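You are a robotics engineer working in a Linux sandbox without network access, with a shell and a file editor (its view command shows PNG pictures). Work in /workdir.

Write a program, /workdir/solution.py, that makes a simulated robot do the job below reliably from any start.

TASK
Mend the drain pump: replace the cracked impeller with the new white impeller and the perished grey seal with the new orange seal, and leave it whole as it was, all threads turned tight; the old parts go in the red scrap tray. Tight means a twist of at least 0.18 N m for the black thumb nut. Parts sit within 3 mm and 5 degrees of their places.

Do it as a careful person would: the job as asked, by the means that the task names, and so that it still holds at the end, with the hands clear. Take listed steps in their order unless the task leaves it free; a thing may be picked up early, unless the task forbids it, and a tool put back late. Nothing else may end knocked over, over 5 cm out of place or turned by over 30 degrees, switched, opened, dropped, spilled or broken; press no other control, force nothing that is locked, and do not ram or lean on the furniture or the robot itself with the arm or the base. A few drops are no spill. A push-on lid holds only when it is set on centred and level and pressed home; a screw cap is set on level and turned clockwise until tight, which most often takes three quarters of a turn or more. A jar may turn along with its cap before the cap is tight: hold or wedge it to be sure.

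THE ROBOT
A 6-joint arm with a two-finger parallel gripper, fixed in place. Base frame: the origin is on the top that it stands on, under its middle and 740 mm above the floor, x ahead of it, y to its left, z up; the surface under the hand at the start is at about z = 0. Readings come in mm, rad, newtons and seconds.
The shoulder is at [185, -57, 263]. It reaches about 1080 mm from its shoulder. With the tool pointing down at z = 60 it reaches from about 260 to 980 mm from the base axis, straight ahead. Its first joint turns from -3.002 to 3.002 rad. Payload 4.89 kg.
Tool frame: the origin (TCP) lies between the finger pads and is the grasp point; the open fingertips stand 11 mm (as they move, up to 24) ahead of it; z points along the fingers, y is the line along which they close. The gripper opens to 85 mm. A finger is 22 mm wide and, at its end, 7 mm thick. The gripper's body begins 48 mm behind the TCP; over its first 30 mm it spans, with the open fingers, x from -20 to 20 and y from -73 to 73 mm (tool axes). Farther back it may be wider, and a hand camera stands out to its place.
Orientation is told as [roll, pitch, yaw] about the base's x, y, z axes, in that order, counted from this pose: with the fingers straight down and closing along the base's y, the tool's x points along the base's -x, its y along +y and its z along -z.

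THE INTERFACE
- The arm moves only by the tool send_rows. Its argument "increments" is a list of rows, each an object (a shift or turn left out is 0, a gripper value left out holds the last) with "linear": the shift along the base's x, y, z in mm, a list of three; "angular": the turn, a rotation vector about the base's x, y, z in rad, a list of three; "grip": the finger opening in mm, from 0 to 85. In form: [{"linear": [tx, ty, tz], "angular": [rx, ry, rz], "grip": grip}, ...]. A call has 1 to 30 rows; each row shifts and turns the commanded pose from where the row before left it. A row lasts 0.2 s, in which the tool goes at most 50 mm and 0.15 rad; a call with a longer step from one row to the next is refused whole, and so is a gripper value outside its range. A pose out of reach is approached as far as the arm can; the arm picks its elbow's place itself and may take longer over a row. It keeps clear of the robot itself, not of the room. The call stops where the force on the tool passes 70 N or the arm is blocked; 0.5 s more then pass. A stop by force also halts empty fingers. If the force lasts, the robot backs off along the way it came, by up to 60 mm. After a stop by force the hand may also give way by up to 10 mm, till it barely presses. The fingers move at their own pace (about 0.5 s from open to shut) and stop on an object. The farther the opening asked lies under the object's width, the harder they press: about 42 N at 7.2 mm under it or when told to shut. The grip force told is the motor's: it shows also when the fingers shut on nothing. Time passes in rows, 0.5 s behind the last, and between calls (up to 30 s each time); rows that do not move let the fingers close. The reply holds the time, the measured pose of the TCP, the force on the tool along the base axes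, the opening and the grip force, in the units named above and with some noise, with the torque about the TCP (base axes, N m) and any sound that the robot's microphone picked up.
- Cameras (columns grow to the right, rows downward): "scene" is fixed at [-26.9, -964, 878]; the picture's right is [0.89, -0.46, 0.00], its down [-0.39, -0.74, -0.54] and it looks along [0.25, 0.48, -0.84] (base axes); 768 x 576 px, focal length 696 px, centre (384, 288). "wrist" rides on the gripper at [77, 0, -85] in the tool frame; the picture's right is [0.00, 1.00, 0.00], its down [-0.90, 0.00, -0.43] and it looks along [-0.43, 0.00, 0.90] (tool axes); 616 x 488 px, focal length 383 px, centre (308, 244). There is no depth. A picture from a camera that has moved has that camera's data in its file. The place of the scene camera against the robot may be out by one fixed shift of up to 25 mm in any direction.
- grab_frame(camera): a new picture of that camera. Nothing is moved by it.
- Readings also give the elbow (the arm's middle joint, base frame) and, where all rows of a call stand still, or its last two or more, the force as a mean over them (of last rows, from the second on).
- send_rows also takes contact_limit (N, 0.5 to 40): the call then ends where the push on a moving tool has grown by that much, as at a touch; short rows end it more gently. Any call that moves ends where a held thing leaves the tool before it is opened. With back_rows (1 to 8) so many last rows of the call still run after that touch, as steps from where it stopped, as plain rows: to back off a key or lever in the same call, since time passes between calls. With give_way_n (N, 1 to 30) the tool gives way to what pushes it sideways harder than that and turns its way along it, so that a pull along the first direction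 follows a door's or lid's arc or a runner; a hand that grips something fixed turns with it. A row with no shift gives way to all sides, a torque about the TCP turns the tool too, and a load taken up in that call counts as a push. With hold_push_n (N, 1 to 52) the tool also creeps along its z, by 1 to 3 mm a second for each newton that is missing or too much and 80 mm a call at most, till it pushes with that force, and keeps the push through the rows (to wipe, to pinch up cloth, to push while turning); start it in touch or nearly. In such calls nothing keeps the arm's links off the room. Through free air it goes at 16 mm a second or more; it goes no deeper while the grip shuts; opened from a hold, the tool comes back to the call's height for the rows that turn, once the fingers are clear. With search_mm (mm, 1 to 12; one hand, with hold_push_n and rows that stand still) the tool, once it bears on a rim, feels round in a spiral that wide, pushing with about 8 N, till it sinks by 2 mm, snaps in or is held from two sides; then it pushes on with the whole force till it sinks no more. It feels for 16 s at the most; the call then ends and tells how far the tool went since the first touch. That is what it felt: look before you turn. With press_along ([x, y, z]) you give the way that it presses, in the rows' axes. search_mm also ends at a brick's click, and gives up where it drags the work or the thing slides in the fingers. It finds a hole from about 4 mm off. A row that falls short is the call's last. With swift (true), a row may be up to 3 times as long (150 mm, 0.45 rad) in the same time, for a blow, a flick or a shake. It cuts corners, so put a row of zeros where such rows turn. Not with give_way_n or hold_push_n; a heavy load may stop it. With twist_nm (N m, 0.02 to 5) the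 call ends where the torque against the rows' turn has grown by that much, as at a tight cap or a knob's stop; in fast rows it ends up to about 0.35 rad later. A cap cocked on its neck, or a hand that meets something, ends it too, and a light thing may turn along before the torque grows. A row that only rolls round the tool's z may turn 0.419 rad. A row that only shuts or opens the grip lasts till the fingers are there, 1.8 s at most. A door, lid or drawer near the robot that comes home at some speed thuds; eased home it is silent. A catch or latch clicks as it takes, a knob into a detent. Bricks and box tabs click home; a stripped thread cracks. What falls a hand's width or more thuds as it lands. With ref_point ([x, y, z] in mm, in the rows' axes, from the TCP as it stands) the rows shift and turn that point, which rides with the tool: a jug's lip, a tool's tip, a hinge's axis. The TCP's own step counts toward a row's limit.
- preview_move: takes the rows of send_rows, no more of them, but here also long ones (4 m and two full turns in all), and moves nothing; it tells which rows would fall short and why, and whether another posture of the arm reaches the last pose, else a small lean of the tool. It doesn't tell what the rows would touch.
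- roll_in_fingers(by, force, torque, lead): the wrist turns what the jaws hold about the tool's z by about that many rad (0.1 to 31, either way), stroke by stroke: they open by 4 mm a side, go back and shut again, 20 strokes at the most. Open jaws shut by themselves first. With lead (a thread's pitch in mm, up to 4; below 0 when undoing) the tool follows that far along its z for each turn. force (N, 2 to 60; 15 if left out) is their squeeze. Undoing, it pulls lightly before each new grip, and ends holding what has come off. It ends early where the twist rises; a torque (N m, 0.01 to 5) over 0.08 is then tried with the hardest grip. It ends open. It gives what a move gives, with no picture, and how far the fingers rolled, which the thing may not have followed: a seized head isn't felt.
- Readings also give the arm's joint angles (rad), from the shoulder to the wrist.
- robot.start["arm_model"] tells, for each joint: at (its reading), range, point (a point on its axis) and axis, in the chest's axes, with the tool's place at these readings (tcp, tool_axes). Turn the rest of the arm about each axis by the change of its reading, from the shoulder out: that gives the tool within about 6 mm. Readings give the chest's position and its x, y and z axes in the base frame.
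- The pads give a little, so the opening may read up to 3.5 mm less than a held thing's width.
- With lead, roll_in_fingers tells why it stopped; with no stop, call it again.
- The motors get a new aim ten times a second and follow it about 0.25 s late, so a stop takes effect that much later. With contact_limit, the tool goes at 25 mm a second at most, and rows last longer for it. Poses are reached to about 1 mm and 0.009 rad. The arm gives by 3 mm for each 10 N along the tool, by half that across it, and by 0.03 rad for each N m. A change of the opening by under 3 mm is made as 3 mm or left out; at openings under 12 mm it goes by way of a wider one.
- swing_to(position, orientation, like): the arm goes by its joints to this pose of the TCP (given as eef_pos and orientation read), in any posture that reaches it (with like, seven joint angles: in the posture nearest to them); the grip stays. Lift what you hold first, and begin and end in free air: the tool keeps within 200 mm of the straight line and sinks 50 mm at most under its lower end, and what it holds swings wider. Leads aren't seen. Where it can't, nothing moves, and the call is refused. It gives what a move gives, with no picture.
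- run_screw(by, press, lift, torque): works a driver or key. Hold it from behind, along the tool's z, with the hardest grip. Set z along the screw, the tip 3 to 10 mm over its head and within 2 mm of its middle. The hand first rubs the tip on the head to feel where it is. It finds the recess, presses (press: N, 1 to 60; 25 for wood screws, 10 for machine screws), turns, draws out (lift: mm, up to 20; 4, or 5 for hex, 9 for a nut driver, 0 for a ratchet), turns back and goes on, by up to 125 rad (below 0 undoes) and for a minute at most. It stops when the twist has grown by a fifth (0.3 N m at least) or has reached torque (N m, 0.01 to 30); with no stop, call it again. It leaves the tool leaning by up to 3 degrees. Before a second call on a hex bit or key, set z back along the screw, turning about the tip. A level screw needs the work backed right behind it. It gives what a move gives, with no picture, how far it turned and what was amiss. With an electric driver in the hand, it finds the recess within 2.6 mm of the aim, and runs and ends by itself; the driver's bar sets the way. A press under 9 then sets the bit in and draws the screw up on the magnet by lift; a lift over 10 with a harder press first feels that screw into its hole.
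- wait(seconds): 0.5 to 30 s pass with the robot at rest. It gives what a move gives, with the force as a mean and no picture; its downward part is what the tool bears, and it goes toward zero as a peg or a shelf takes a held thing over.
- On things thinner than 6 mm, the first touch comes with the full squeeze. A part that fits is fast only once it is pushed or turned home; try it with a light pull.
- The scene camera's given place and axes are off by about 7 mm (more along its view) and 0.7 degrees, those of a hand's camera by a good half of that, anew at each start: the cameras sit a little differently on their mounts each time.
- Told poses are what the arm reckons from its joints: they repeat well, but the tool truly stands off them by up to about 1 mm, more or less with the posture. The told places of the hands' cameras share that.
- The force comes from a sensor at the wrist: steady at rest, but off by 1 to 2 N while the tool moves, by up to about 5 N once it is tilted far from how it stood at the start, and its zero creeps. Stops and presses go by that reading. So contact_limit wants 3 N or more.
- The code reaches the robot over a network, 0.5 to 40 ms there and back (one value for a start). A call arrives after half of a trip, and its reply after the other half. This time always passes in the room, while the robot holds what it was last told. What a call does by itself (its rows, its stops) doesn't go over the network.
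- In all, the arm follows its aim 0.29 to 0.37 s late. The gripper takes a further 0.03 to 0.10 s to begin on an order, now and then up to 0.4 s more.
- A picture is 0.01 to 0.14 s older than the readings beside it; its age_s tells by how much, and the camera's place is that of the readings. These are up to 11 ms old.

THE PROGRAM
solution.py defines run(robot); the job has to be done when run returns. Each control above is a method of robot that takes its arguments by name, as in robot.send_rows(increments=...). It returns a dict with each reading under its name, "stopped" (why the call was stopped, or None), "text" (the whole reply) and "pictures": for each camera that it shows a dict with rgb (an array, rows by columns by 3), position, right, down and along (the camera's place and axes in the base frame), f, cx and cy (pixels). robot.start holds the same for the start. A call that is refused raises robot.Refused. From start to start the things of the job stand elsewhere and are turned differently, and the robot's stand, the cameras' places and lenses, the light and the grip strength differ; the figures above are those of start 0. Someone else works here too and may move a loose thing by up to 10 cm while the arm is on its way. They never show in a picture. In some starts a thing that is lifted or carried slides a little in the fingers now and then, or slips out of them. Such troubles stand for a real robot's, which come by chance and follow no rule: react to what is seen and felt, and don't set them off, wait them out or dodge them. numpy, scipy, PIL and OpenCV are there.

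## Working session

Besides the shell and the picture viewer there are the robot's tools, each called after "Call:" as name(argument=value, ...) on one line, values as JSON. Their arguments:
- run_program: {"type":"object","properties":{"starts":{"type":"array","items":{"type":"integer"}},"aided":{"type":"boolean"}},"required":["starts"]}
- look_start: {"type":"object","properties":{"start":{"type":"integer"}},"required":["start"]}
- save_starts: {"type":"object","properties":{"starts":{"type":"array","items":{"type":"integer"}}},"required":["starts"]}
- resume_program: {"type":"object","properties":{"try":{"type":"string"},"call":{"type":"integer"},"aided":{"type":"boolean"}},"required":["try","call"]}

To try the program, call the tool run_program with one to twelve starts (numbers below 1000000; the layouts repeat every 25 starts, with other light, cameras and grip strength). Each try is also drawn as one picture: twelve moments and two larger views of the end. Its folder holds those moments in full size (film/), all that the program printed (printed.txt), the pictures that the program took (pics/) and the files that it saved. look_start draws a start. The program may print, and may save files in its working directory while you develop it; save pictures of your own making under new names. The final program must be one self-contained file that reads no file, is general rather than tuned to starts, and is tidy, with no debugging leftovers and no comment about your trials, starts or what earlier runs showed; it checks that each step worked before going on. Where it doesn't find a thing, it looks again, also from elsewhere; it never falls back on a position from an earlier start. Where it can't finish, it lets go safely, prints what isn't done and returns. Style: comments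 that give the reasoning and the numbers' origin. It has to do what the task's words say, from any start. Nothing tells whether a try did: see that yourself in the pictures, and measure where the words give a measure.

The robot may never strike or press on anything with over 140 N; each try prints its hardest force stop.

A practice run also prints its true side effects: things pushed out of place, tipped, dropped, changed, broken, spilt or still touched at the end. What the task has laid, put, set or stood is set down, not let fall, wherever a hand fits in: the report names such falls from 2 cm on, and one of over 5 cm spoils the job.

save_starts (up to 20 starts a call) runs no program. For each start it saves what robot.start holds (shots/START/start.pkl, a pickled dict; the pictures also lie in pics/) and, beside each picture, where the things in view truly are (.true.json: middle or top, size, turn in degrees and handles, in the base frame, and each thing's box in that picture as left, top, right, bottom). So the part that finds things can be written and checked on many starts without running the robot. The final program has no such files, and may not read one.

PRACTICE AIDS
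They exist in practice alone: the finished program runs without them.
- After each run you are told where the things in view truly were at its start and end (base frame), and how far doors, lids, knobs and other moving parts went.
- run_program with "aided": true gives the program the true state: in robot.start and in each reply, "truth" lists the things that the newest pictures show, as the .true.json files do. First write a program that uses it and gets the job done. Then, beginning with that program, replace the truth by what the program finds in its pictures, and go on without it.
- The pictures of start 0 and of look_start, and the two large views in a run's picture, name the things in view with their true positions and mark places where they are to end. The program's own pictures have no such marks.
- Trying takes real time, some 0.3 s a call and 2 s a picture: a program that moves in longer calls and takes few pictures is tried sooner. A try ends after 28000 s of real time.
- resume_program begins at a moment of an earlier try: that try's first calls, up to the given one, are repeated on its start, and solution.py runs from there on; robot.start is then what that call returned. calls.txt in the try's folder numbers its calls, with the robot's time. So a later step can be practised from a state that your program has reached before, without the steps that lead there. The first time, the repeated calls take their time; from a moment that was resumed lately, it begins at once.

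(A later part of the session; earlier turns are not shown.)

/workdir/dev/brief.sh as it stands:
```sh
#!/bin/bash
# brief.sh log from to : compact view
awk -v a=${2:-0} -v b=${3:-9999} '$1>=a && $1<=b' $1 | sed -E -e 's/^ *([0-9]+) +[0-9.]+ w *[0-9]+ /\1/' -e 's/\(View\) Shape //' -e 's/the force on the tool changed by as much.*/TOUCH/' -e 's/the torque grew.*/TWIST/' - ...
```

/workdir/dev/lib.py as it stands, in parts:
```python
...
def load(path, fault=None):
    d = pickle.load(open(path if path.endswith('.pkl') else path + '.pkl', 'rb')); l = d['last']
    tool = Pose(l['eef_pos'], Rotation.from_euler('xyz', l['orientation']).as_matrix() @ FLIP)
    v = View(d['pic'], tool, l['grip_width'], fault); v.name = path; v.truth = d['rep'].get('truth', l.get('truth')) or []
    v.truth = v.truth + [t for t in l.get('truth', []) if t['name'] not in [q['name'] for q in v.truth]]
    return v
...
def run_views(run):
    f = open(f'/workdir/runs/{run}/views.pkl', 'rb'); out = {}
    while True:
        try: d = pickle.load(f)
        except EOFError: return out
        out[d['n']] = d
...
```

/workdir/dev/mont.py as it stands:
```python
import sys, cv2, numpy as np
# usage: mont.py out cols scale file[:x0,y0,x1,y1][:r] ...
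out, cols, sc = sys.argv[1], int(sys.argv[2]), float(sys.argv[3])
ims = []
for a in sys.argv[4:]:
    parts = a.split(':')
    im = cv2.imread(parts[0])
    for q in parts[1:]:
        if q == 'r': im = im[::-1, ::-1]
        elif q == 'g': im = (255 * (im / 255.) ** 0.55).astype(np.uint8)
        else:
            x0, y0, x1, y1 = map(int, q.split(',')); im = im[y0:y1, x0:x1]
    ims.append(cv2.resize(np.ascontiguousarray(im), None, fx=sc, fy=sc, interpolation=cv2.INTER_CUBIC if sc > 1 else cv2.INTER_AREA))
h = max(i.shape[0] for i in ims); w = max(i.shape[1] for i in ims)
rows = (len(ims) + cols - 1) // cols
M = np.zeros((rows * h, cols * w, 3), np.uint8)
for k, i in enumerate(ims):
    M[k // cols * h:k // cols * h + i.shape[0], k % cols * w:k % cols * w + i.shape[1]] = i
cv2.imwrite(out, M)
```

Call:
run_program(starts=[0,1,2,3,5,7,8,9,10,11,13,15], aided=true)

```text
start 0: the program ran to its end; ended at 779 s after 496 calls; force stops 0; side effects: none; picture: runs/019_start0/film.png
truly, at the start (base frame, mm): pump motor middle [246.0, -473.0, 70.0], turned -76.0 degrees; new orange seal middle [366.0, -293.0, 15.0], turned -47.0 degrees; grey pump chamber middle [233.0, -476.0, 110.0], turned -76.0 degrees; new white impeller middle [128.0, -357.0, 21.0], turned -79.0 degrees; black thumb nut middle [233.0, -420.0, 126.0], turned -76.0 degrees; black thumb nut middle [259.0, -525.0, 126.0], turned -76.0 degrees; tray top [192.0, -734.0, 13.0], turned -94.0 degrees
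truly, at the end (base frame, mm): pump motor middle [246.0, -472.0, 70.0], turned -76.0 degrees; grey pump chamber middle [233.0, -475.0, 110.0], turned -76.0 degrees; new white impeller middle [246.0, -472.0, 100.0], turned -75.0 degrees; black thumb nut middle [233.0, -420.0, 126.0], turned -28.0 degrees; black thumb nut middle [259.0, -525.0, 126.0], turned -137.0 degrees; cracked impeller middle [189.0, -771.0, 25.0], turned -94.0 degrees; perished grey seal middle [194.0, -707.0, 19.0], turned -98.0 degrees; tray top [192.0, -734.0, 13.0], turned -94.0 degrees; pump repair board middle [257.0, -528.0, 5.0], turned -94.0 degrees; drain pump leaflet middle [527.0, -518.0, 133.0], turned -94.0 degrees; red scrap tray middle [192.0, -734.0, 23.0], turned -94.0 degrees
t 779 wall 1635 cpu 14 calls 496

start 1: the program ran to its end; ended at 824 s after 529 calls; force stops 0; side effects: none; picture: runs/019_start1/film.png
truly, at the start (base frame, mm): pump motor middle [267.0, -441.0, 70.0], turned -72.0 degrees; new orange seal middle [396.0, -329.0, 15.0], turned 28.0 degrees; grey pump chamber middle [254.0, -445.0, 110.0], turned -72.0 degrees; new white impeller middle [286.0, -195.0, 21.0], turned 70.0 degrees; black thumb nut middle [250.0, -390.0, 126.0], turned -72.0 degrees; black thumb nut middle [284.0, -492.0, 126.0], turned -72.0 degrees; tray top [298.0, -694.0, 13.0], turned -85.0 degrees; drain pump leaflet middle [593.0, -406.0, 133.0], turned -85.0 degrees; pump repair board middle [329.0, -481.0, 5.0], turned -85.0 degrees
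truly, at the end (base frame, mm): pump motor middle [267.0, -441.0, 70.0], turned -72.0 degrees; grey pump chamber middle [254.0, -446.0, 110.0], turned -72.0 degrees; new white impeller middle [267.0, -441.0, 100.0], turned 97.0 degrees; black thumb nut middle [250.0, -390.0, 126.0], turned -128.0 degrees; black thumb nut middle [284.0, -492.0, 126.0], turned -105.0 degrees; cracked impeller middle [302.0, -732.0, 25.0], turned -85.0 degrees; perished grey seal middle [295.0, -668.0, 19.0], turned -84.0 degrees; tray top [298.0, -695.0, 13.0], turned -85.0 degrees; pump repair board middle [329.0, -481.0, 5.0], turned -85.0 degrees; drain pump leaflet middle [593.0, -406.0, 133.0], turned -85.0 degrees; red scrap tray middle [298.0, -695.0, 23.0], turned -85.0 degrees
t 824 wall 1652 cpu 15 calls 529

start 2: the program ran to its end; ended at 869 s after 596 calls; force stops 0; side effects: none; picture: runs/019_start2/film.png
truly, at the start (base frame, mm): pump motor middle [292.0, -550.0, 70.0], turned -60.0 degrees; new orange seal middle [335.0, -393.0, 15.0], turned -142.0 degrees; grey pump chamber middle [280.0, -557.0, 110.0], turned -60.0 degrees; new white impeller middle [215.0, -262.0, 21.0], turned -56.0 degrees; black thumb nut middle [265.0, -504.0, 126.0], turned -60.0 degrees; black thumb nut middle [319.0, -597.0, 126.0], turned -60.0 degrees; tray top [240.0, -754.0, 13.0], turned -91.0 degrees
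truly, at the end (base frame, mm): pump motor middle [292.0, -550.0, 70.0], turned -60.0 degrees; grey pump chamber middle [281.0, -558.0, 110.0], turned -60.0 degrees; new white impeller middle [292.0, -550.0, 100.0], turned -60.0 degrees; black thumb nut middle [265.0, -503.0, 126.0], turned 91.0 degrees; black thumb nut middle [319.0, -597.0, 126.0], turned -123.0 degrees; cracked impeller middle [240.0, -792.0, 25.0], turned -92.0 degrees; perished grey seal middle [241.0, -725.0, 19.0], turned -92.0 degrees; tray top [240.0, -755.0, 13.0], turned -91.0 degrees; pump repair board middle [294.0, -545.0, 5.0], turned -91.0 degrees; drain pump leaflet middle [575.0, -490.0, 133.0], turned -92.0 degrees; red scrap tray middle [240.0, -755.0, 23.0], turned -91.0 degrees
t 869 wall 1709 cpu 17 calls 596

start 3: the program ran to its end; ended at 434 s after 259 calls; force stops 0; side effects: none; picture: runs/019_start3/film.png
truly, at the start (base frame, mm): pump motor middle [266.0, -504.0, 70.0], turned -108.0 degrees; new orange seal middle [340.0, -340.0, 15.0], turned -110.0 degrees; grey pump chamber middle [253.0, -500.0, 110.0], turned -108.0 degrees; new white impeller middle [190.0, -361.0, 21.0], turned -116.0 degrees; black thumb nut middle [283.0, -452.0, 126.0], turned -108.0 degrees; black thumb nut middle [250.0, -555.0, 126.0], turned -108.0 degrees; tray top [216.0, -738.0, 13.0], turned -94.0 degrees
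truly, at the end (base frame, mm): pump motor middle [266.0, -504.0, 70.0], turned -108.0 degrees; new orange seal middle [340.0, -339.0, 15.0], turned -110.0 degrees; grey pump chamber middle [35.0, -582.0, 35.0], turned -120.0 degrees; new white impeller middle [190.0, -361.0, 21.0], turned -116.0 degrees; black thumb nut middle [99.0, -483.0, 9.0], turned -24.0 degrees; black thumb nut middle [358.0, -621.0, 18.0], turned -13.0 degrees; cracked impeller middle [213.0, -776.0, 25.0], turned -94.0 degrees; perished grey seal middle [267.0, -504.0, 87.0], turned -109.0 degrees; tray top [216.0, -738.0, 13.0], turned -94.0 degrees; pump repair board middle [282.0, -533.0, 5.0], turned -94.0 degrees
solution.py:517: RuntimeWarning: overflow encountered in multiply
  return (inner - outer) * self.cell
Trying again: the part slipped from the fingers
Not done: the perished seal is nowhere to be seen
t 434 wall 786 cpu 29 calls 259

start 5: the program ran to its end; ended at 801 s after 510 calls; force stops 0; side effects: none; picture: runs/019_start5/film.png
truly, at the start (base frame, mm): pump motor middle [295.0, -431.0, 70.0], turned -66.0 degrees; new orange seal middle [323.0, -270.0, 15.0], turned -19.0 degrees; grey pump chamber middle [283.0, -436.0, 110.0], turned -66.0 degrees; new white impeller middle [242.0, -281.0, 21.0], turned 1.0 degrees; black thumb nut middle [273.0, -382.0, 126.0], turned -66.0 degrees; black thumb nut middle [318.0, -480.0, 126.0], turned -66.0 degrees; perished grey seal middle [295.0, -431.0, 81.0], turned -66.0 degrees; tray top [299.0, -641.0, 13.0], turned -161.0 degrees; pump repair board middle [332.0, -486.0, 5.0], turned -85.0 degrees
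truly, at the end (base frame, mm): pump motor middle [295.0, -431.0, 70.0], turned -66.0 degrees; grey pump chamber middle [283.0, -437.0, 110.0], turned -65.0 degrees; new white impeller middle [295.0, -431.0, 100.0], turned 23.0 degrees; black thumb nut middle [273.0, -382.0, 126.0], turned -162.0 degrees; black thumb nut middle [317.0, -480.0, 126.0], turned -125.0 degrees; cracked impeller middle [263.0, -653.0, 25.0], turned -161.0 degrees; perished grey seal middle [324.0, -632.0, 19.0], turned -164.0 degrees; tray top [299.0, -641.0, 13.0], turned -161.0 degrees; pump repair board middle [332.0, -486.0, 5.0], turned -85.0 degrees; red scrap tray middle [299.0, -641.0, 23.0], turned -161.0 degrees; drain pump leaflet middle [599.0, -428.0, 133.0], turned -86.0 degrees
t 801 wall 1598 cpu 14 calls 510

start 7: the program ran to its end; ended at 793 s after 521 calls; force stops 0; side effects: none; picture: runs/019_start7/film.png
truly, at the start (base frame, mm): pump motor middle [291.0, -440.0, 70.0], turned -75.0 degrees; new orange seal middle [325.0, -283.0, 15.0], turned 109.0 degrees; grey pump chamber middle [278.0, -443.0, 110.0], turned -75.0 degrees; new white impeller middle [166.0, -534.0, 21.0], turned -28.0 degrees; black thumb nut middle [277.0, -388.0, 126.0], turned -75.0 degrees; black thumb nut middle [305.0, -492.0, 126.0], turned -75.0 degrees; tray top [253.0, -703.0, 13.0], turned -89.0 degrees; red scrap tray middle [253.0, -703.0, 23.0], turned -89.0 degrees; pump repair board middle [300.0, -493.0, 5.0], turned -89.0 degrees
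truly, at the end (base frame, mm): pump motor middle [291.0, -440.0, 70.0], turned -75.0 degrees; grey pump chamber middle [279.0, -444.0, 110.0], turned -75.0 degrees; new white impeller middle [291.0, -440.0, 100.0], turned -76.0 degrees; black thumb nut middle [277.0, -388.0, 126.0], turned 69.0 degrees; black thumb nut middle [305.0, -492.0, 126.0], turned -50.0 degrees; cracked impeller middle [254.0, -743.0, 25.0], turned -90.0 degrees; perished grey seal middle [252.0, -676.0, 19.0], turned -89.0 degrees; tray top [253.0, -704.0, 13.0], turned -89.0 degrees; pump repair board middle [301.0, -493.0, 5.0], turned -89.0 degrees; drain pump leaflet middle [569.0, -448.0, 133.0], turned -90.0 degrees; red scrap tray middle [253.0, -704.0, 23.0], turned -89.0 degrees
t 793 wall 1571 cpu 14 calls 521

start 8: the program ran to its end; ended at 789 s after 519 calls; force stops 0; side effects: none; picture: runs/019_start8/film.png
truly, at the start (base frame, mm): pump motor middle [238.0, -534.0, 70.0], turned -107.0 degrees; new orange seal middle [322.0, -377.0, 15.0], turned 37.0 degrees; grey pump chamber middle [225.0, -530.0, 110.0], turned -107.0 degrees; new white impeller middle [143.0, -309.0, 21.0], turned 140.0 degrees; black thumb nut middle [254.0, -482.0, 126.0], turned -107.0 degrees; black thumb nut middle [222.0, -586.0, 126.0], turned -107.0 degrees; cracked impeller middle [238.0, -534.0, 100.0], turned -107.0 degrees; perished grey seal middle [238.0, -534.0, 81.0], turned -107.0 degrees; tray top [155.0, -746.0, 13.0], turned -93.0 degrees; pump repair board middle [216.0, -539.0, 5.0], turned -93.0 degrees; drain pump leaflet middle [498.0, -458.0, 133.0], turned -92.0 degrees
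truly, at the end (base frame, mm): pump motor middle [238.0, -534.0, 70.0], turned -107.0 degrees; grey pump chamber middle [226.0, -531.0, 110.0], turned -107.0 degrees; new white impeller middle [238.0, -534.0, 100.0], turned -180.0 degrees; black thumb nut middle [254.0, -482.0, 126.0], turned 133.0 degrees; black thumb nut middle [223.0, -586.0, 126.0], turned -155.0 degrees; cracked impeller middle [154.0, -784.0, 25.0], turned -94.0 degrees; perished grey seal middle [157.0, -720.0, 19.0], turned -93.0 degrees; tray top [155.0, -746.0, 13.0], turned -93.0 degrees; pump repair board middle [216.0, -539.0, 5.0], turned -93.0 degrees; drain pump leaflet middle [498.0, -458.0, 133.0], turned -92.0 degrees; red scrap tray middle [155.0, -746.0, 23.0], turned -93.0 degrees
Trying again: the part slipped from the fingers
t 789 wall 1582 cpu 18 calls 519

start 9: the program ran to its end; ended at 833 s after 574 calls; force stops 0; side effects: none; picture: runs/019_start9/film.png
truly, at the start (base frame, mm): pump motor middle [328.0, -571.0, 70.0], turned -97.0 degrees; new orange seal middle [357.0, -416.0, 15.0], turned -43.0 degrees; grey pump chamber middle [314.0, -570.0, 110.0], turned -97.0 degrees; new white impeller middle [174.0, -344.0, 21.0], turned -145.0 degrees; black thumb nut middle [334.0, -518.0, 126.0], turned -97.0 degrees; black thumb nut middle [321.0, -625.0, 126.0], turned -97.0 degrees; cracked impeller middle [328.0, -571.0, 100.0], turned -97.0 degrees; perished grey seal middle [328.0, -571.0, 81.0], turned -97.0 degrees; tray top [199.0, -771.0, 13.0], turned -93.0 degrees; drain pump leaflet middle [548.0, -532.0, 133.0], turned -95.0 degrees; pump repair board middle [259.0, -564.0, 5.0], turned -93.0 degrees
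truly, at the end (base frame, mm): pump motor middle [328.0, -571.0, 70.0], turned -97.0 degrees; grey pump chamber middle [314.0, -570.0, 110.0], turned -97.0 degrees; new white impeller middle [328.0, -571.0, 100.0], turned -98.0 degrees; black thumb nut middle [317.0, -783.0, 18.0], turned -70.0 degrees; black thumb nut middle [321.0, -625.0, 127.0], turned -124.0 degrees; cracked impeller middle [198.0, -809.0, 25.0], turned -93.0 degrees; perished grey seal middle [200.0, -744.0, 19.0], turned -93.0 degrees; tray top [199.0, -771.0, 13.0], turned -93.0 degrees; red scrap tray middle [199.0, -771.0, 23.0], turned -93.0 degrees; pump repair board middle [259.0, -564.0, 5.0], turned -93.0 degrees; drain pump leaflet middle [548.0, -532.0, 133.0], turned -95.0 degrees
Trying again: the part slipped from the fingers
Trying again: the part slipped from the fingers
Trying again: the second thumb nut can't be seen well from close by
Trying again: the second thumb nut can't be seen well from close by
Trying again: the second thumb nut can't be seen well from close by
Trying again: the second thumb nut can't be seen well from close by
Not done: gave up
t 833 wall 1413 cpu 29 calls 574

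start 10: the program ran to its end; ended at 782 s after 497 calls; force stops 0; side effects: none; picture: runs/019_start10/film.png
truly, at the start (base frame, mm): pump motor middle [232.0, -447.0, 70.0], turned -89.0 degrees; new orange seal middle [368.0, -440.0, 15.0], turned -121.0 degrees; grey pump chamber middle [218.0, -448.0, 110.0], turned -89.0 degrees; new white impeller middle [400.0, -210.0, 21.0], turned 61.0 degrees; black thumb nut middle [231.0, -393.0, 126.0], turned -89.0 degrees; black thumb nut middle [233.0, -501.0, 126.0], turned -89.0 degrees; tray top [211.0, -691.0, 13.0], turned -91.0 degrees; red scrap tray middle [211.0, -691.0, 23.0], turned -91.0 degrees; pump repair board middle [266.0, -482.0, 5.0], turned -91.0 degrees
truly, at the end (base frame, mm): pump motor middle [232.0, -447.0, 70.0], turned -89.0 degrees; grey pump chamber middle [219.0, -448.0, 110.0], turned -88.0 degrees; new white impeller middle [232.0, -447.0, 100.0], turned 1.0 degrees; black thumb nut middle [231.0, -393.0, 126.0], turned 152.0 degrees; black thumb nut middle [234.0, -501.0, 126.0], turned 122.0 degrees; cracked impeller middle [211.0, -729.0, 25.0], turned -92.0 degrees; perished grey seal middle [211.0, -663.0, 19.0], turned -90.0 degrees; tray top [211.0, -691.0, 13.0], turned -91.0 degrees; pump repair board middle [266.0, -482.0, 5.0], turned -91.0 degrees; drain pump leaflet middle [535.0, -458.0, 133.0], turned -91.0 degrees; red scrap tray middle [211.0, -691.0, 23.0], turned -91.0 degrees
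t 782 wall 1613 cpu 14 calls 497

start 11: the program ran to its end; ended at 807 s after 549 calls; force stops 0; side effects: none; picture: runs/019_start11/film.png
truly, at the start (base frame, mm): pump motor middle [266.0, -472.0, 70.0], turned -59.0 degrees; new orange seal middle [249.0, -310.0, 15.0], turned -120.0 degrees; grey pump chamber middle [255.0, -478.0, 110.0], turned -59.0 degrees; new white impeller middle [123.0, -332.0, 21.0], turned -37.0 degrees; black thumb nut middle [238.0, -425.0, 126.0], turned -59.0 degrees; black thumb nut middle [294.0, -518.0, 126.0], turned -59.0 degrees; tray top [167.0, -683.0, 13.0], turned -93.0 degrees
truly, at the end (base frame, mm): pump motor middle [266.0, -471.0, 70.0], turned -59.0 degrees; grey pump chamber middle [254.0, -478.0, 110.0], turned -60.0 degrees; new white impeller middle [266.0, -471.0, 100.0], turned -59.0 degrees; black thumb nut middle [238.0, -425.0, 126.0], turned -6.0 degrees; black thumb nut middle [293.0, -518.0, 126.0], turned 1.0 degrees; cracked impeller middle [165.0, -721.0, 25.0], turned -94.0 degrees; perished grey seal middle [169.0, -656.0, 19.0], turned -94.0 degrees; tray top [167.0, -683.0, 13.0], turned -93.0 degrees; pump repair board middle [228.0, -476.0, 5.0], turned -93.0 degrees; drain pump leaflet middle [512.0, -494.0, 133.0], turned -95.0 degrees; red scrap tray middle [167.0, -683.0, 23.0], turned -93.0 degrees
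t 807 wall 1644 cpu 14 calls 549

start 13: the program ran to its end; ended at 289 s after 185 calls; force stops 0; side effects: wp chamber is still touched; picture: runs/019_start13/film.png
truly, at the start (base frame, mm): pump motor middle [279.0, -423.0, 70.0], turned -113.0 degrees; new orange seal middle [371.0, -241.0, 15.0], turned 9.0 degrees; grey pump chamber middle [266.0, -418.0, 110.0], turned -113.0 degrees; new white impeller middle [133.0, -392.0, 21.0], turned -17.0 degrees; black thumb nut middle [300.0, -374.0, 126.0], turned -113.0 degrees; black thumb nut middle [257.0, -473.0, 126.0], turned -113.0 degrees; tray top [226.0, -691.0, 13.0], turned -88.0 degrees; pump repair board middle [270.0, -479.0, 5.0], turned -88.0 degrees
truly, at the end (base frame, mm): pump motor middle [279.0, -423.0, 70.0], turned -113.0 degrees; new orange seal middle [371.0, -241.0, 15.0], turned 9.0 degrees; grey pump chamber middle [27.0, -470.0, 258.0], turned -60.0 degrees; new white impeller middle [133.0, -392.0, 21.0], turned -17.0 degrees; black thumb nut middle [372.0, -536.0, 18.0], turned 6.0 degrees; black thumb nut middle [179.0, -327.0, 18.0], turned -143.0 degrees; cracked impeller middle [279.0, -423.0, 100.0], turned -113.0 degrees; perished grey seal middle [279.0, -423.0, 81.0], turned -113.0 degrees; tray top [226.0, -691.0, 13.0], turned -88.0 degrees; pump repair board middle [270.0, -479.0, 5.0], turned -88.0 degrees; red scrap tray middle [226.0, -691.0, 23.0], turned -88.0 degrees
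Trying again: the chamber didn't come to rest where it should
Trying again: the chamber didn't come to rest where it should
Trying again: the chamber didn't come to rest where it should
Trying again: the chamber didn't come to rest where it should
Not done: gave up
t 289 wall 599 cpu 10 calls 185

start 15: the program ran to its end; ended at 982 s after 667 calls; force stops 0; side effects: none; picture: runs/019_start15/film.png
truly, at the start (base frame, mm): pump motor middle [167.0, -511.0, 70.0], turned -84.0 degrees; new orange seal middle [320.0, -468.0, 15.0], turned 126.0 degrees; grey pump chamber middle [154.0, -512.0, 110.0], turned -84.0 degrees; new white impeller middle [174.0, -244.0, 21.0], turned 98.0 degrees; black thumb nut middle [161.0, -457.0, 126.0], turned -84.0 degrees; black thumb nut middle [174.0, -564.0, 126.0], turned -84.0 degrees; tray top [175.0, -702.0, 13.0], turned -91.0 degrees; red scrap tray middle [175.0, -702.0, 23.0], turned -91.0 degrees; pump repair board middle [230.0, -493.0, 5.0], turned -91.0 degrees
truly, at the end (base frame, mm): pump motor middle [167.0, -510.0, 70.0], turned -84.0 degrees; new orange seal middle [167.0, -511.0, 81.0], turned 103.0 degrees; grey pump chamber middle [154.0, -513.0, 110.0], turned -83.0 degrees; new white impeller middle [167.0, -510.0, 100.0], turned 97.0 degrees; black thumb nut middle [161.0, -457.0, 126.0], turned 170.0 degrees; black thumb nut middle [173.0, -564.0, 126.0], turned -153.0 degrees; cracked impeller middle [173.0, -740.0, 25.0], turned -91.0 degrees; perished grey seal middle [174.0, -674.0, 19.0], turned -94.0 degrees; tray top [174.0, -702.0, 13.0], turned -91.0 degrees; pump repair board middle [229.0, -493.0, 5.0], turned -91.0 degrees; red scrap tray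 middle [174.0, -702.0, 23.0], turned -91.0 degrees; drain pump leaflet middle [516.0, -439.0, 133.0], turned -93.0 degrees
Trying again: the nuts don't come tight
t 982 wall 1934 cpu 18 calls 667
```

```bash
cd /workdir; for s in 3 8 9; do echo "== $s"; for n in $(grep -E '! (send|[a-z_]+) Dropped' runs/019_start$s/log.txt | awk '{print $1}' | uniq); do W=210 dev/brief.sh runs/019_start$s/log.txt $((n-4)) $((n+2)) | grep -v '= fit' | cut -c1-210; echo ...; done; done
```

```text
== 3
222    . 2r [289.8,-510.1,116.2] [-0.005,0.0,-1.875] F[0.1,0.5,-0.2] Tz0.01 g15.2/0 j0.49   
223    . 2r [290.3,-510.7,114.1] [0.007,0.002,-1.876] F[0.3,0.5,-0.2] Tz0.00 g15.2/0 j0.48   
224   . 2r [289.8,-511.1,114.1] [0.007,0.002,-1.876] F[-0.57,-0.21,-0.09] Tz0.00 g6.8/42 j0.48   
224       TRUTH perished grey seal [([267.0,-503.0,89.0],-110.0,0)]
224   > take perished seal <266.3 -503.1 83.5 y-1.876 l0.002>
225  > draw_off perished seal
226    . 10r [289.6,-511.1,138.9] [0.007,0.002,-1.876] F[0.5,0.3,-0.1] Tz0.01 g0.0/32 j0.48 in row 10: the held thing left the tool; the command  
226        TRUTH perished grey seal [([267.0,-504.0,87.0],-109.0,10)]
226   ! feel Dropped('the part slipped from the fingers')
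226  ! draw_off Dropped('the part slipped from the fingers')
226 ! pull_seal Dropped('the part slipped from the fingers')
226! discard Dropped('the part slipped from the fingers')
226> search perished seal
227 . 6r [289.6,-511.4,329.9] [0.007,0.004,-1.876] F[0.4,0.4,-0.6] Tz-0.01 g0.0/33 j0.48   
228 . 15r [262.7,-492.6,341.1] [-0.002,0.447,2.547] F[1.0,0.0,0.4] Tz-0.03 g85.1/0 j2.17   
...
== 8
306    . 3r [282.5,-259.1,86.7] [-0.002,-0.005,3.135] F[-0.3,-0.6,-0.1] Tz0.00 g45.3/0 j1.89   
307   . 2r [282.8,-259.4,86.6] [0.0,-0.005,3.135] F[-0.69,-0.22,0.08] Tz0.01 g30.9/45 j1.89   
307   > take chamber <282.6 -259.3 9.0 y-1.575 l0.000>
308 > fit_chamber chamber
308  > insert chamber 115 75.00 3
308   > line_up pump
309    . 5r [282.7,-258.9,233.9] [-0.002,-0.005,3.135] F[-0.9,-0.5,-0.9] Tz0.01 g30.9/44 j1.89   
309        TRUTH grey pump chamber [([269.0,-259.0,191.0],-90.0,0)]
310    . 8r [283.6,-391.8,233.8] [0.002,-0.001,2.997] F[-0.5,-0.2,0.0] Tz0.00 g0.0/37 j1.93 in row 4: the held thing left the tool; the commande  {'heard': 'thud'}
310        TRUTH grey pump chamber [([308.0,-315.0,44.0],-83.0,0)]
310   ! line_up Dropped('the part slipped from the fingers')
310  ! insert Dropped('the part slipped from the fingers')
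310 ! fit_chamber Dropped('the part slipped from the fingers')
310! put_on Dropped('the part slipped from the fingers')
310> search chamber
311 . 4r [283.1,-391.5,330.1] [0.004,-0.001,2.997] F[-0.5,0.0,-0.5] Tz-0.03 g0.0/36 j1.93   
312 . 6r [255.9,-375.2,340.9] [-0.003,0.445,2.578] F[-0.5,-0.7,-0.7] Tz0.02 g85.2/0 j2.09   
...
== 9
124    . 10r [334.5,-516.7,183.7] [0.005,-0.002,1.539] F[0.0,0.0,-1.5] Tz-0.03 g26.6/44 j-2.85   
124        TRUTH black thumb nut [([334.0,-517.0,163.0],30.0,0)]
124   < feel False
124 > park second thumb nut
125  . preview ok
126   . preview ok
126  < best <339.7 -735.4 39.9 y1.139 l0.005>
127  . 2r [334.4,-516.6,200.5] [0.005,-0.002,1.539] F[0.0,0.2,-1.6] Tz0.01 g26.6/44 j-2.85   
127      TRUTH black thumb nut [([334.0,-517.0,179.0],30.0,0)]
128  . 6r [339.5,-735.3,200.2] [0.005,-0.001,1.14] F[0.6,-0.4,-1.2] Tz0.00 g15.8/0 j-2.52 in row 6: the held thing left the tool; the commande  {'heard': 'thud'}
128      TRUTH black thumb nut [([317.0,-783.0,18.0],-70.0,180)]
128 ! park Dropped('the part slipped from the fingers')
128! put_aside Dropped('the part slipped from the fingers')
128> search second thumb nut
129 . 4r [339.6,-735.4,330.1] [0.005,0.0,1.141] F[-0.5,-0.4,-1.2] Tz0.00 g0.0/38 j-2.52   
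130 . 5r [334.1,-645.5,341.7] [-0.005,0.442,0.953] F[-1.6,-0.2,-0.5] Tz0.08 g85.0/0 j-2.24   
...
256    . 2r [174.1,-343.6,51.2] [0.003,0.002,-2.533] F[-0.2,-1.4,-0.6] Tz0.01 g28.1/0 j0.90   
257    . 3r [174.1,-343.8,47.9] [-0.005,0.0,-2.532] F[-0.2,-0.7,-0.5] Tz0.02 g28.1/0 j0.91   
258   . 2r [174.1,-343.9,48.1] [-0.005,0.0,-2.532] F[0.1,-0.35,1.14] Tz-0.01 g14.8/47 j0.91   
258   > take new impeller <173.8 -343.8 9.0 y0.607 l0.000>
259 > fit_impeller new impeller
259  > insert new impeller 104 89.50 3
259   > line_up pump
260    . 5r [174.4,-343.9,199.8] [-0.005,0.0,-2.532] F[0.4,-1.0,-0.7] Tz-0.01 g0.0/38 j0.91 in row 5: the held thing left the tool; the commande  {'heard': 'thud'}
260        TRUTH new white impeller [([175.0,-342.0,21.0],-161.0,0)]
260   ! line_up Dropped('the part slipped from the fingers')
260  ! insert Dropped('the part slipped from the fingers')
260 ! fit_impeller Dropped('the part slipped from the fingers')
260! put_on Dropped('the part slipped from the fingers')
260> search new impeller
261 . 4r [174.3,-344.2,329.9] [-0.004,0.0,-2.532] F[-0.2,-0.7,-0.9] Tz-0.01 g0.0/38 j0.91   
262 . 12r [172.3,-385.1,341.2] [-0.003,0.447,2.365] F[0.5,0.8,-0.3] Tz-0.04 g85.0/0 j2.07   
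...
```

```bash
cd /workdir; W=230 dev/brief.sh runs/019_start13/log.txt 136 166 | grep -v '= fit'
```

```text
136    . 2r [279.0,-422.8,155.7] [-0.002,-0.005,-0.407] F[-0.7,0.3,0.1] Tz0.02 g45.2/0 j-0.97   
137    . 3r [279.1,-422.8,153.4] [-0.002,-0.005,-0.407] F[-0.6,0.4,0.4] Tz0.02 g45.2/0 j-0.97   
138   . 2r [278.9,-422.6,152.8] [0.004,-0.002,-0.407] F[-0.47,0.32,0.32] Tz0.00 g30.8/39 j-0.97   
138       TRUTH grey pump chamber [([266.0,-417.0,110.0],-113.0,0)]
138   > take chamber <279.0 -422.8 75.0 y-1.975 l0.000>
139  > draw_off chamber
140    . 10r [278.9,-422.6,177.9] [0.004,-0.002,-0.407] F[-0.7,-0.3,-0.7] Tz0.01 g30.8/38 j-0.97   
140        TRUTH grey pump chamber [([266.0,-417.0,135.0],-113.0,0)]
140   < feel False
140 > park chamber
141  . preview ok
142   . preview row 5 (row 5: the arm would meet the robot's body; short by 4.0 mm and 0.0 rad; no clear posture reaches the last pose from here; it does with the too
143   . preview ok
143  < best <39.0 -463.3 77.8 y-0.528 l0.004>
144  . 3r [279.0,-422.5,233.9] [0.004,-0.002,-0.407] F[-0.6,-0.1,-0.6] Tz0.00 g30.8/39 j-0.97   
144      TRUTH grey pump chamber [([266.0,-417.0,191.0],-113.0,0)]
145  . 7r [38.9,-463.7,233.3] [0.007,0.0,-0.524] F[-0.4,0.1,-0.3] Tz0.03 g30.8/38 j-1.39   
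145      TRUTH grey pump chamber [([27.0,-457.0,191.0],-120.0,0)]
146  . 4r [38.8,-463.0,103.3] [-0.003,0.002,-0.532] F[-0.3,-0.1,-0.4] Tz0.02 g30.8/39 j-1.38   
146      TRUTH grey pump chamber [([27.0,-456.0,61.0],-120.0,0)]
147  > set_down chamber <39.1 -463.0 0.0 y-2.094 l0.000> ground
148    . 4r [38.8,-463.3,87.7] [0.007,-0.008,-0.522] F[-0.6,0.1,-0.4] Tz0.02 g30.8/39 j-1.39   
148        TRUTH grey pump chamber [([27.0,-456.0,45.0],-120.0,1)]
149    . 2r [39.1,-463.4,83.7] [0.007,0.0,-0.532] F[-0.1,0.1,0.1] Tz0.02 g30.8/39 j-1.38   
149        TRUTH grey pump chamber [([27.0,-456.0,41.0],-120.0,0)]
150    . 3r [39.1,-463.5,80.1] [0.007,0.0,-0.53] F[-0.4,-0.4,-0.3] Tz0.03 g30.8/39 j-1.38   
150        TRUTH grey pump chamber [([27.0,-456.0,38.0],-120.0,0)]
151    . 10r [39.0,-463.5,80.1] [0.007,0.0,-0.53] F[-0.3,-0.4,0.0] Tz0.02 g30.8/39 j-1.38   
151   < feel False
151  ! set_down Mishap("the chamber didn't come to rest where it should")
151 ! park Mishap("the chamber didn't come to rest where it should")
151! put_aside Mishap("the chamber didn't come to rest where it should")
152. 5r [38.9,-463.3,234.1] [0.004,0.0,-0.531] F[-0.6,-0.2,-0.7] Tz0.00 g30.8/39 j-1.38   
152    TRUTH grey pump chamber [([27.0,-456.0,192.0],-120.0,0)]
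152> put_aside chamber
152 > park chamber
153  . preview ok
154   . preview row 3 (row 3: the arm would meet the robot's body; short by 4.0 mm and 0.0 rad; no clear posture reaches the last pose from here; it does with the too
155   . preview row 3 (row 3: the arm would meet the robot's body; short by 4.0 mm and 0.0 rad; no clear posture reaches the last pose from here; it does with the too
156   . preview row 3 (row 3: the arm would meet the robot's body; short by 4.0 mm and 0.0 rad; no clear posture reaches the last pose from here; it does with the too
157   . preview row 4 (row 4: the arm would meet the robot's body; short by 4.0 mm and 0.0 rad; no clear posture reaches the last pose from here; it does with the too
158   . preview ok
158       TRUTH grey pump chamber [([27.0,-456.0,191.0],-120.0,0)]
158  < best <39.3 -463.3 77.8 y0.518 l0.004>
159  . 9r [38.9,-463.4,233.9] [0.005,-0.002,0.515] F[-0.5,-0.1,-0.4] Tz0.01 g30.8/39 j-2.42   
159      TRUTH grey pump chamber [([27.0,-470.0,191.0],-60.0,0)]
160  . 4r [40.1,-463.4,102.5] [0.0,-0.005,0.524] F[-0.5,0.0,-0.3] Tz0.03 g30.8/39 j-2.43   
160      TRUTH grey pump chamber [([28.0,-470.0,60.0],-60.0,0)]
161  > set_down chamber <39.1 -463.0 0.0 y-1.047 l0.000> ground
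162    . 4r [39.3,-463.4,88.0] [0.009,0.0,0.513] F[-0.4,0.3,0.2] Tz0.03 g30.8/39 j-2.42   
162        TRUTH grey pump chamber [([27.0,-470.0,46.0],-60.0,0)]
163    . 2r [39.7,-463.2,83.6] [0.0,-0.005,0.524] F[-0.7,-0.1,-0.2] Tz0.02 g30.8/38 j-2.43   
163        TRUTH grey pump chamber [([28.0,-470.0,41.0],-60.0,0)]
164    . 3r [38.5,-463.4,79.6] [0.009,-0.002,0.524] F[-0.3,0.1,-0.4] Tz0.03 g30.8/39 j-2.43   
164        TRUTH grey pump chamber [([27.0,-470.0,37.0],-60.0,0)]
165    . 10r [38.8,-463.9,78.1] [0.009,-0.002,0.524] F[-0.2,0.2,0.0] Tz0.02 g30.8/38 j-2.43   
165        TRUTH grey pump chamber [([27.0,-470.0,35.0],-60.0,0)]
165   < feel False
165  ! set_down Mishap("the chamber didn't come to rest where it should")
165 ! park Mishap("the chamber didn't come to rest where it should")
165! put_aside Mishap("the chamber didn't come to rest where it should")
166. 5r [38.9,-463.4,233.4] [0.009,-0.002,0.524] F[-0.6,0.2,-0.7] Tz0.00 g30.8/39 j-2.43   
166    TRUTH grey pump chamber [([27.0,-470.0,191.0],-60.0,0)]
166> put_aside chamber
166 > park chamber
```

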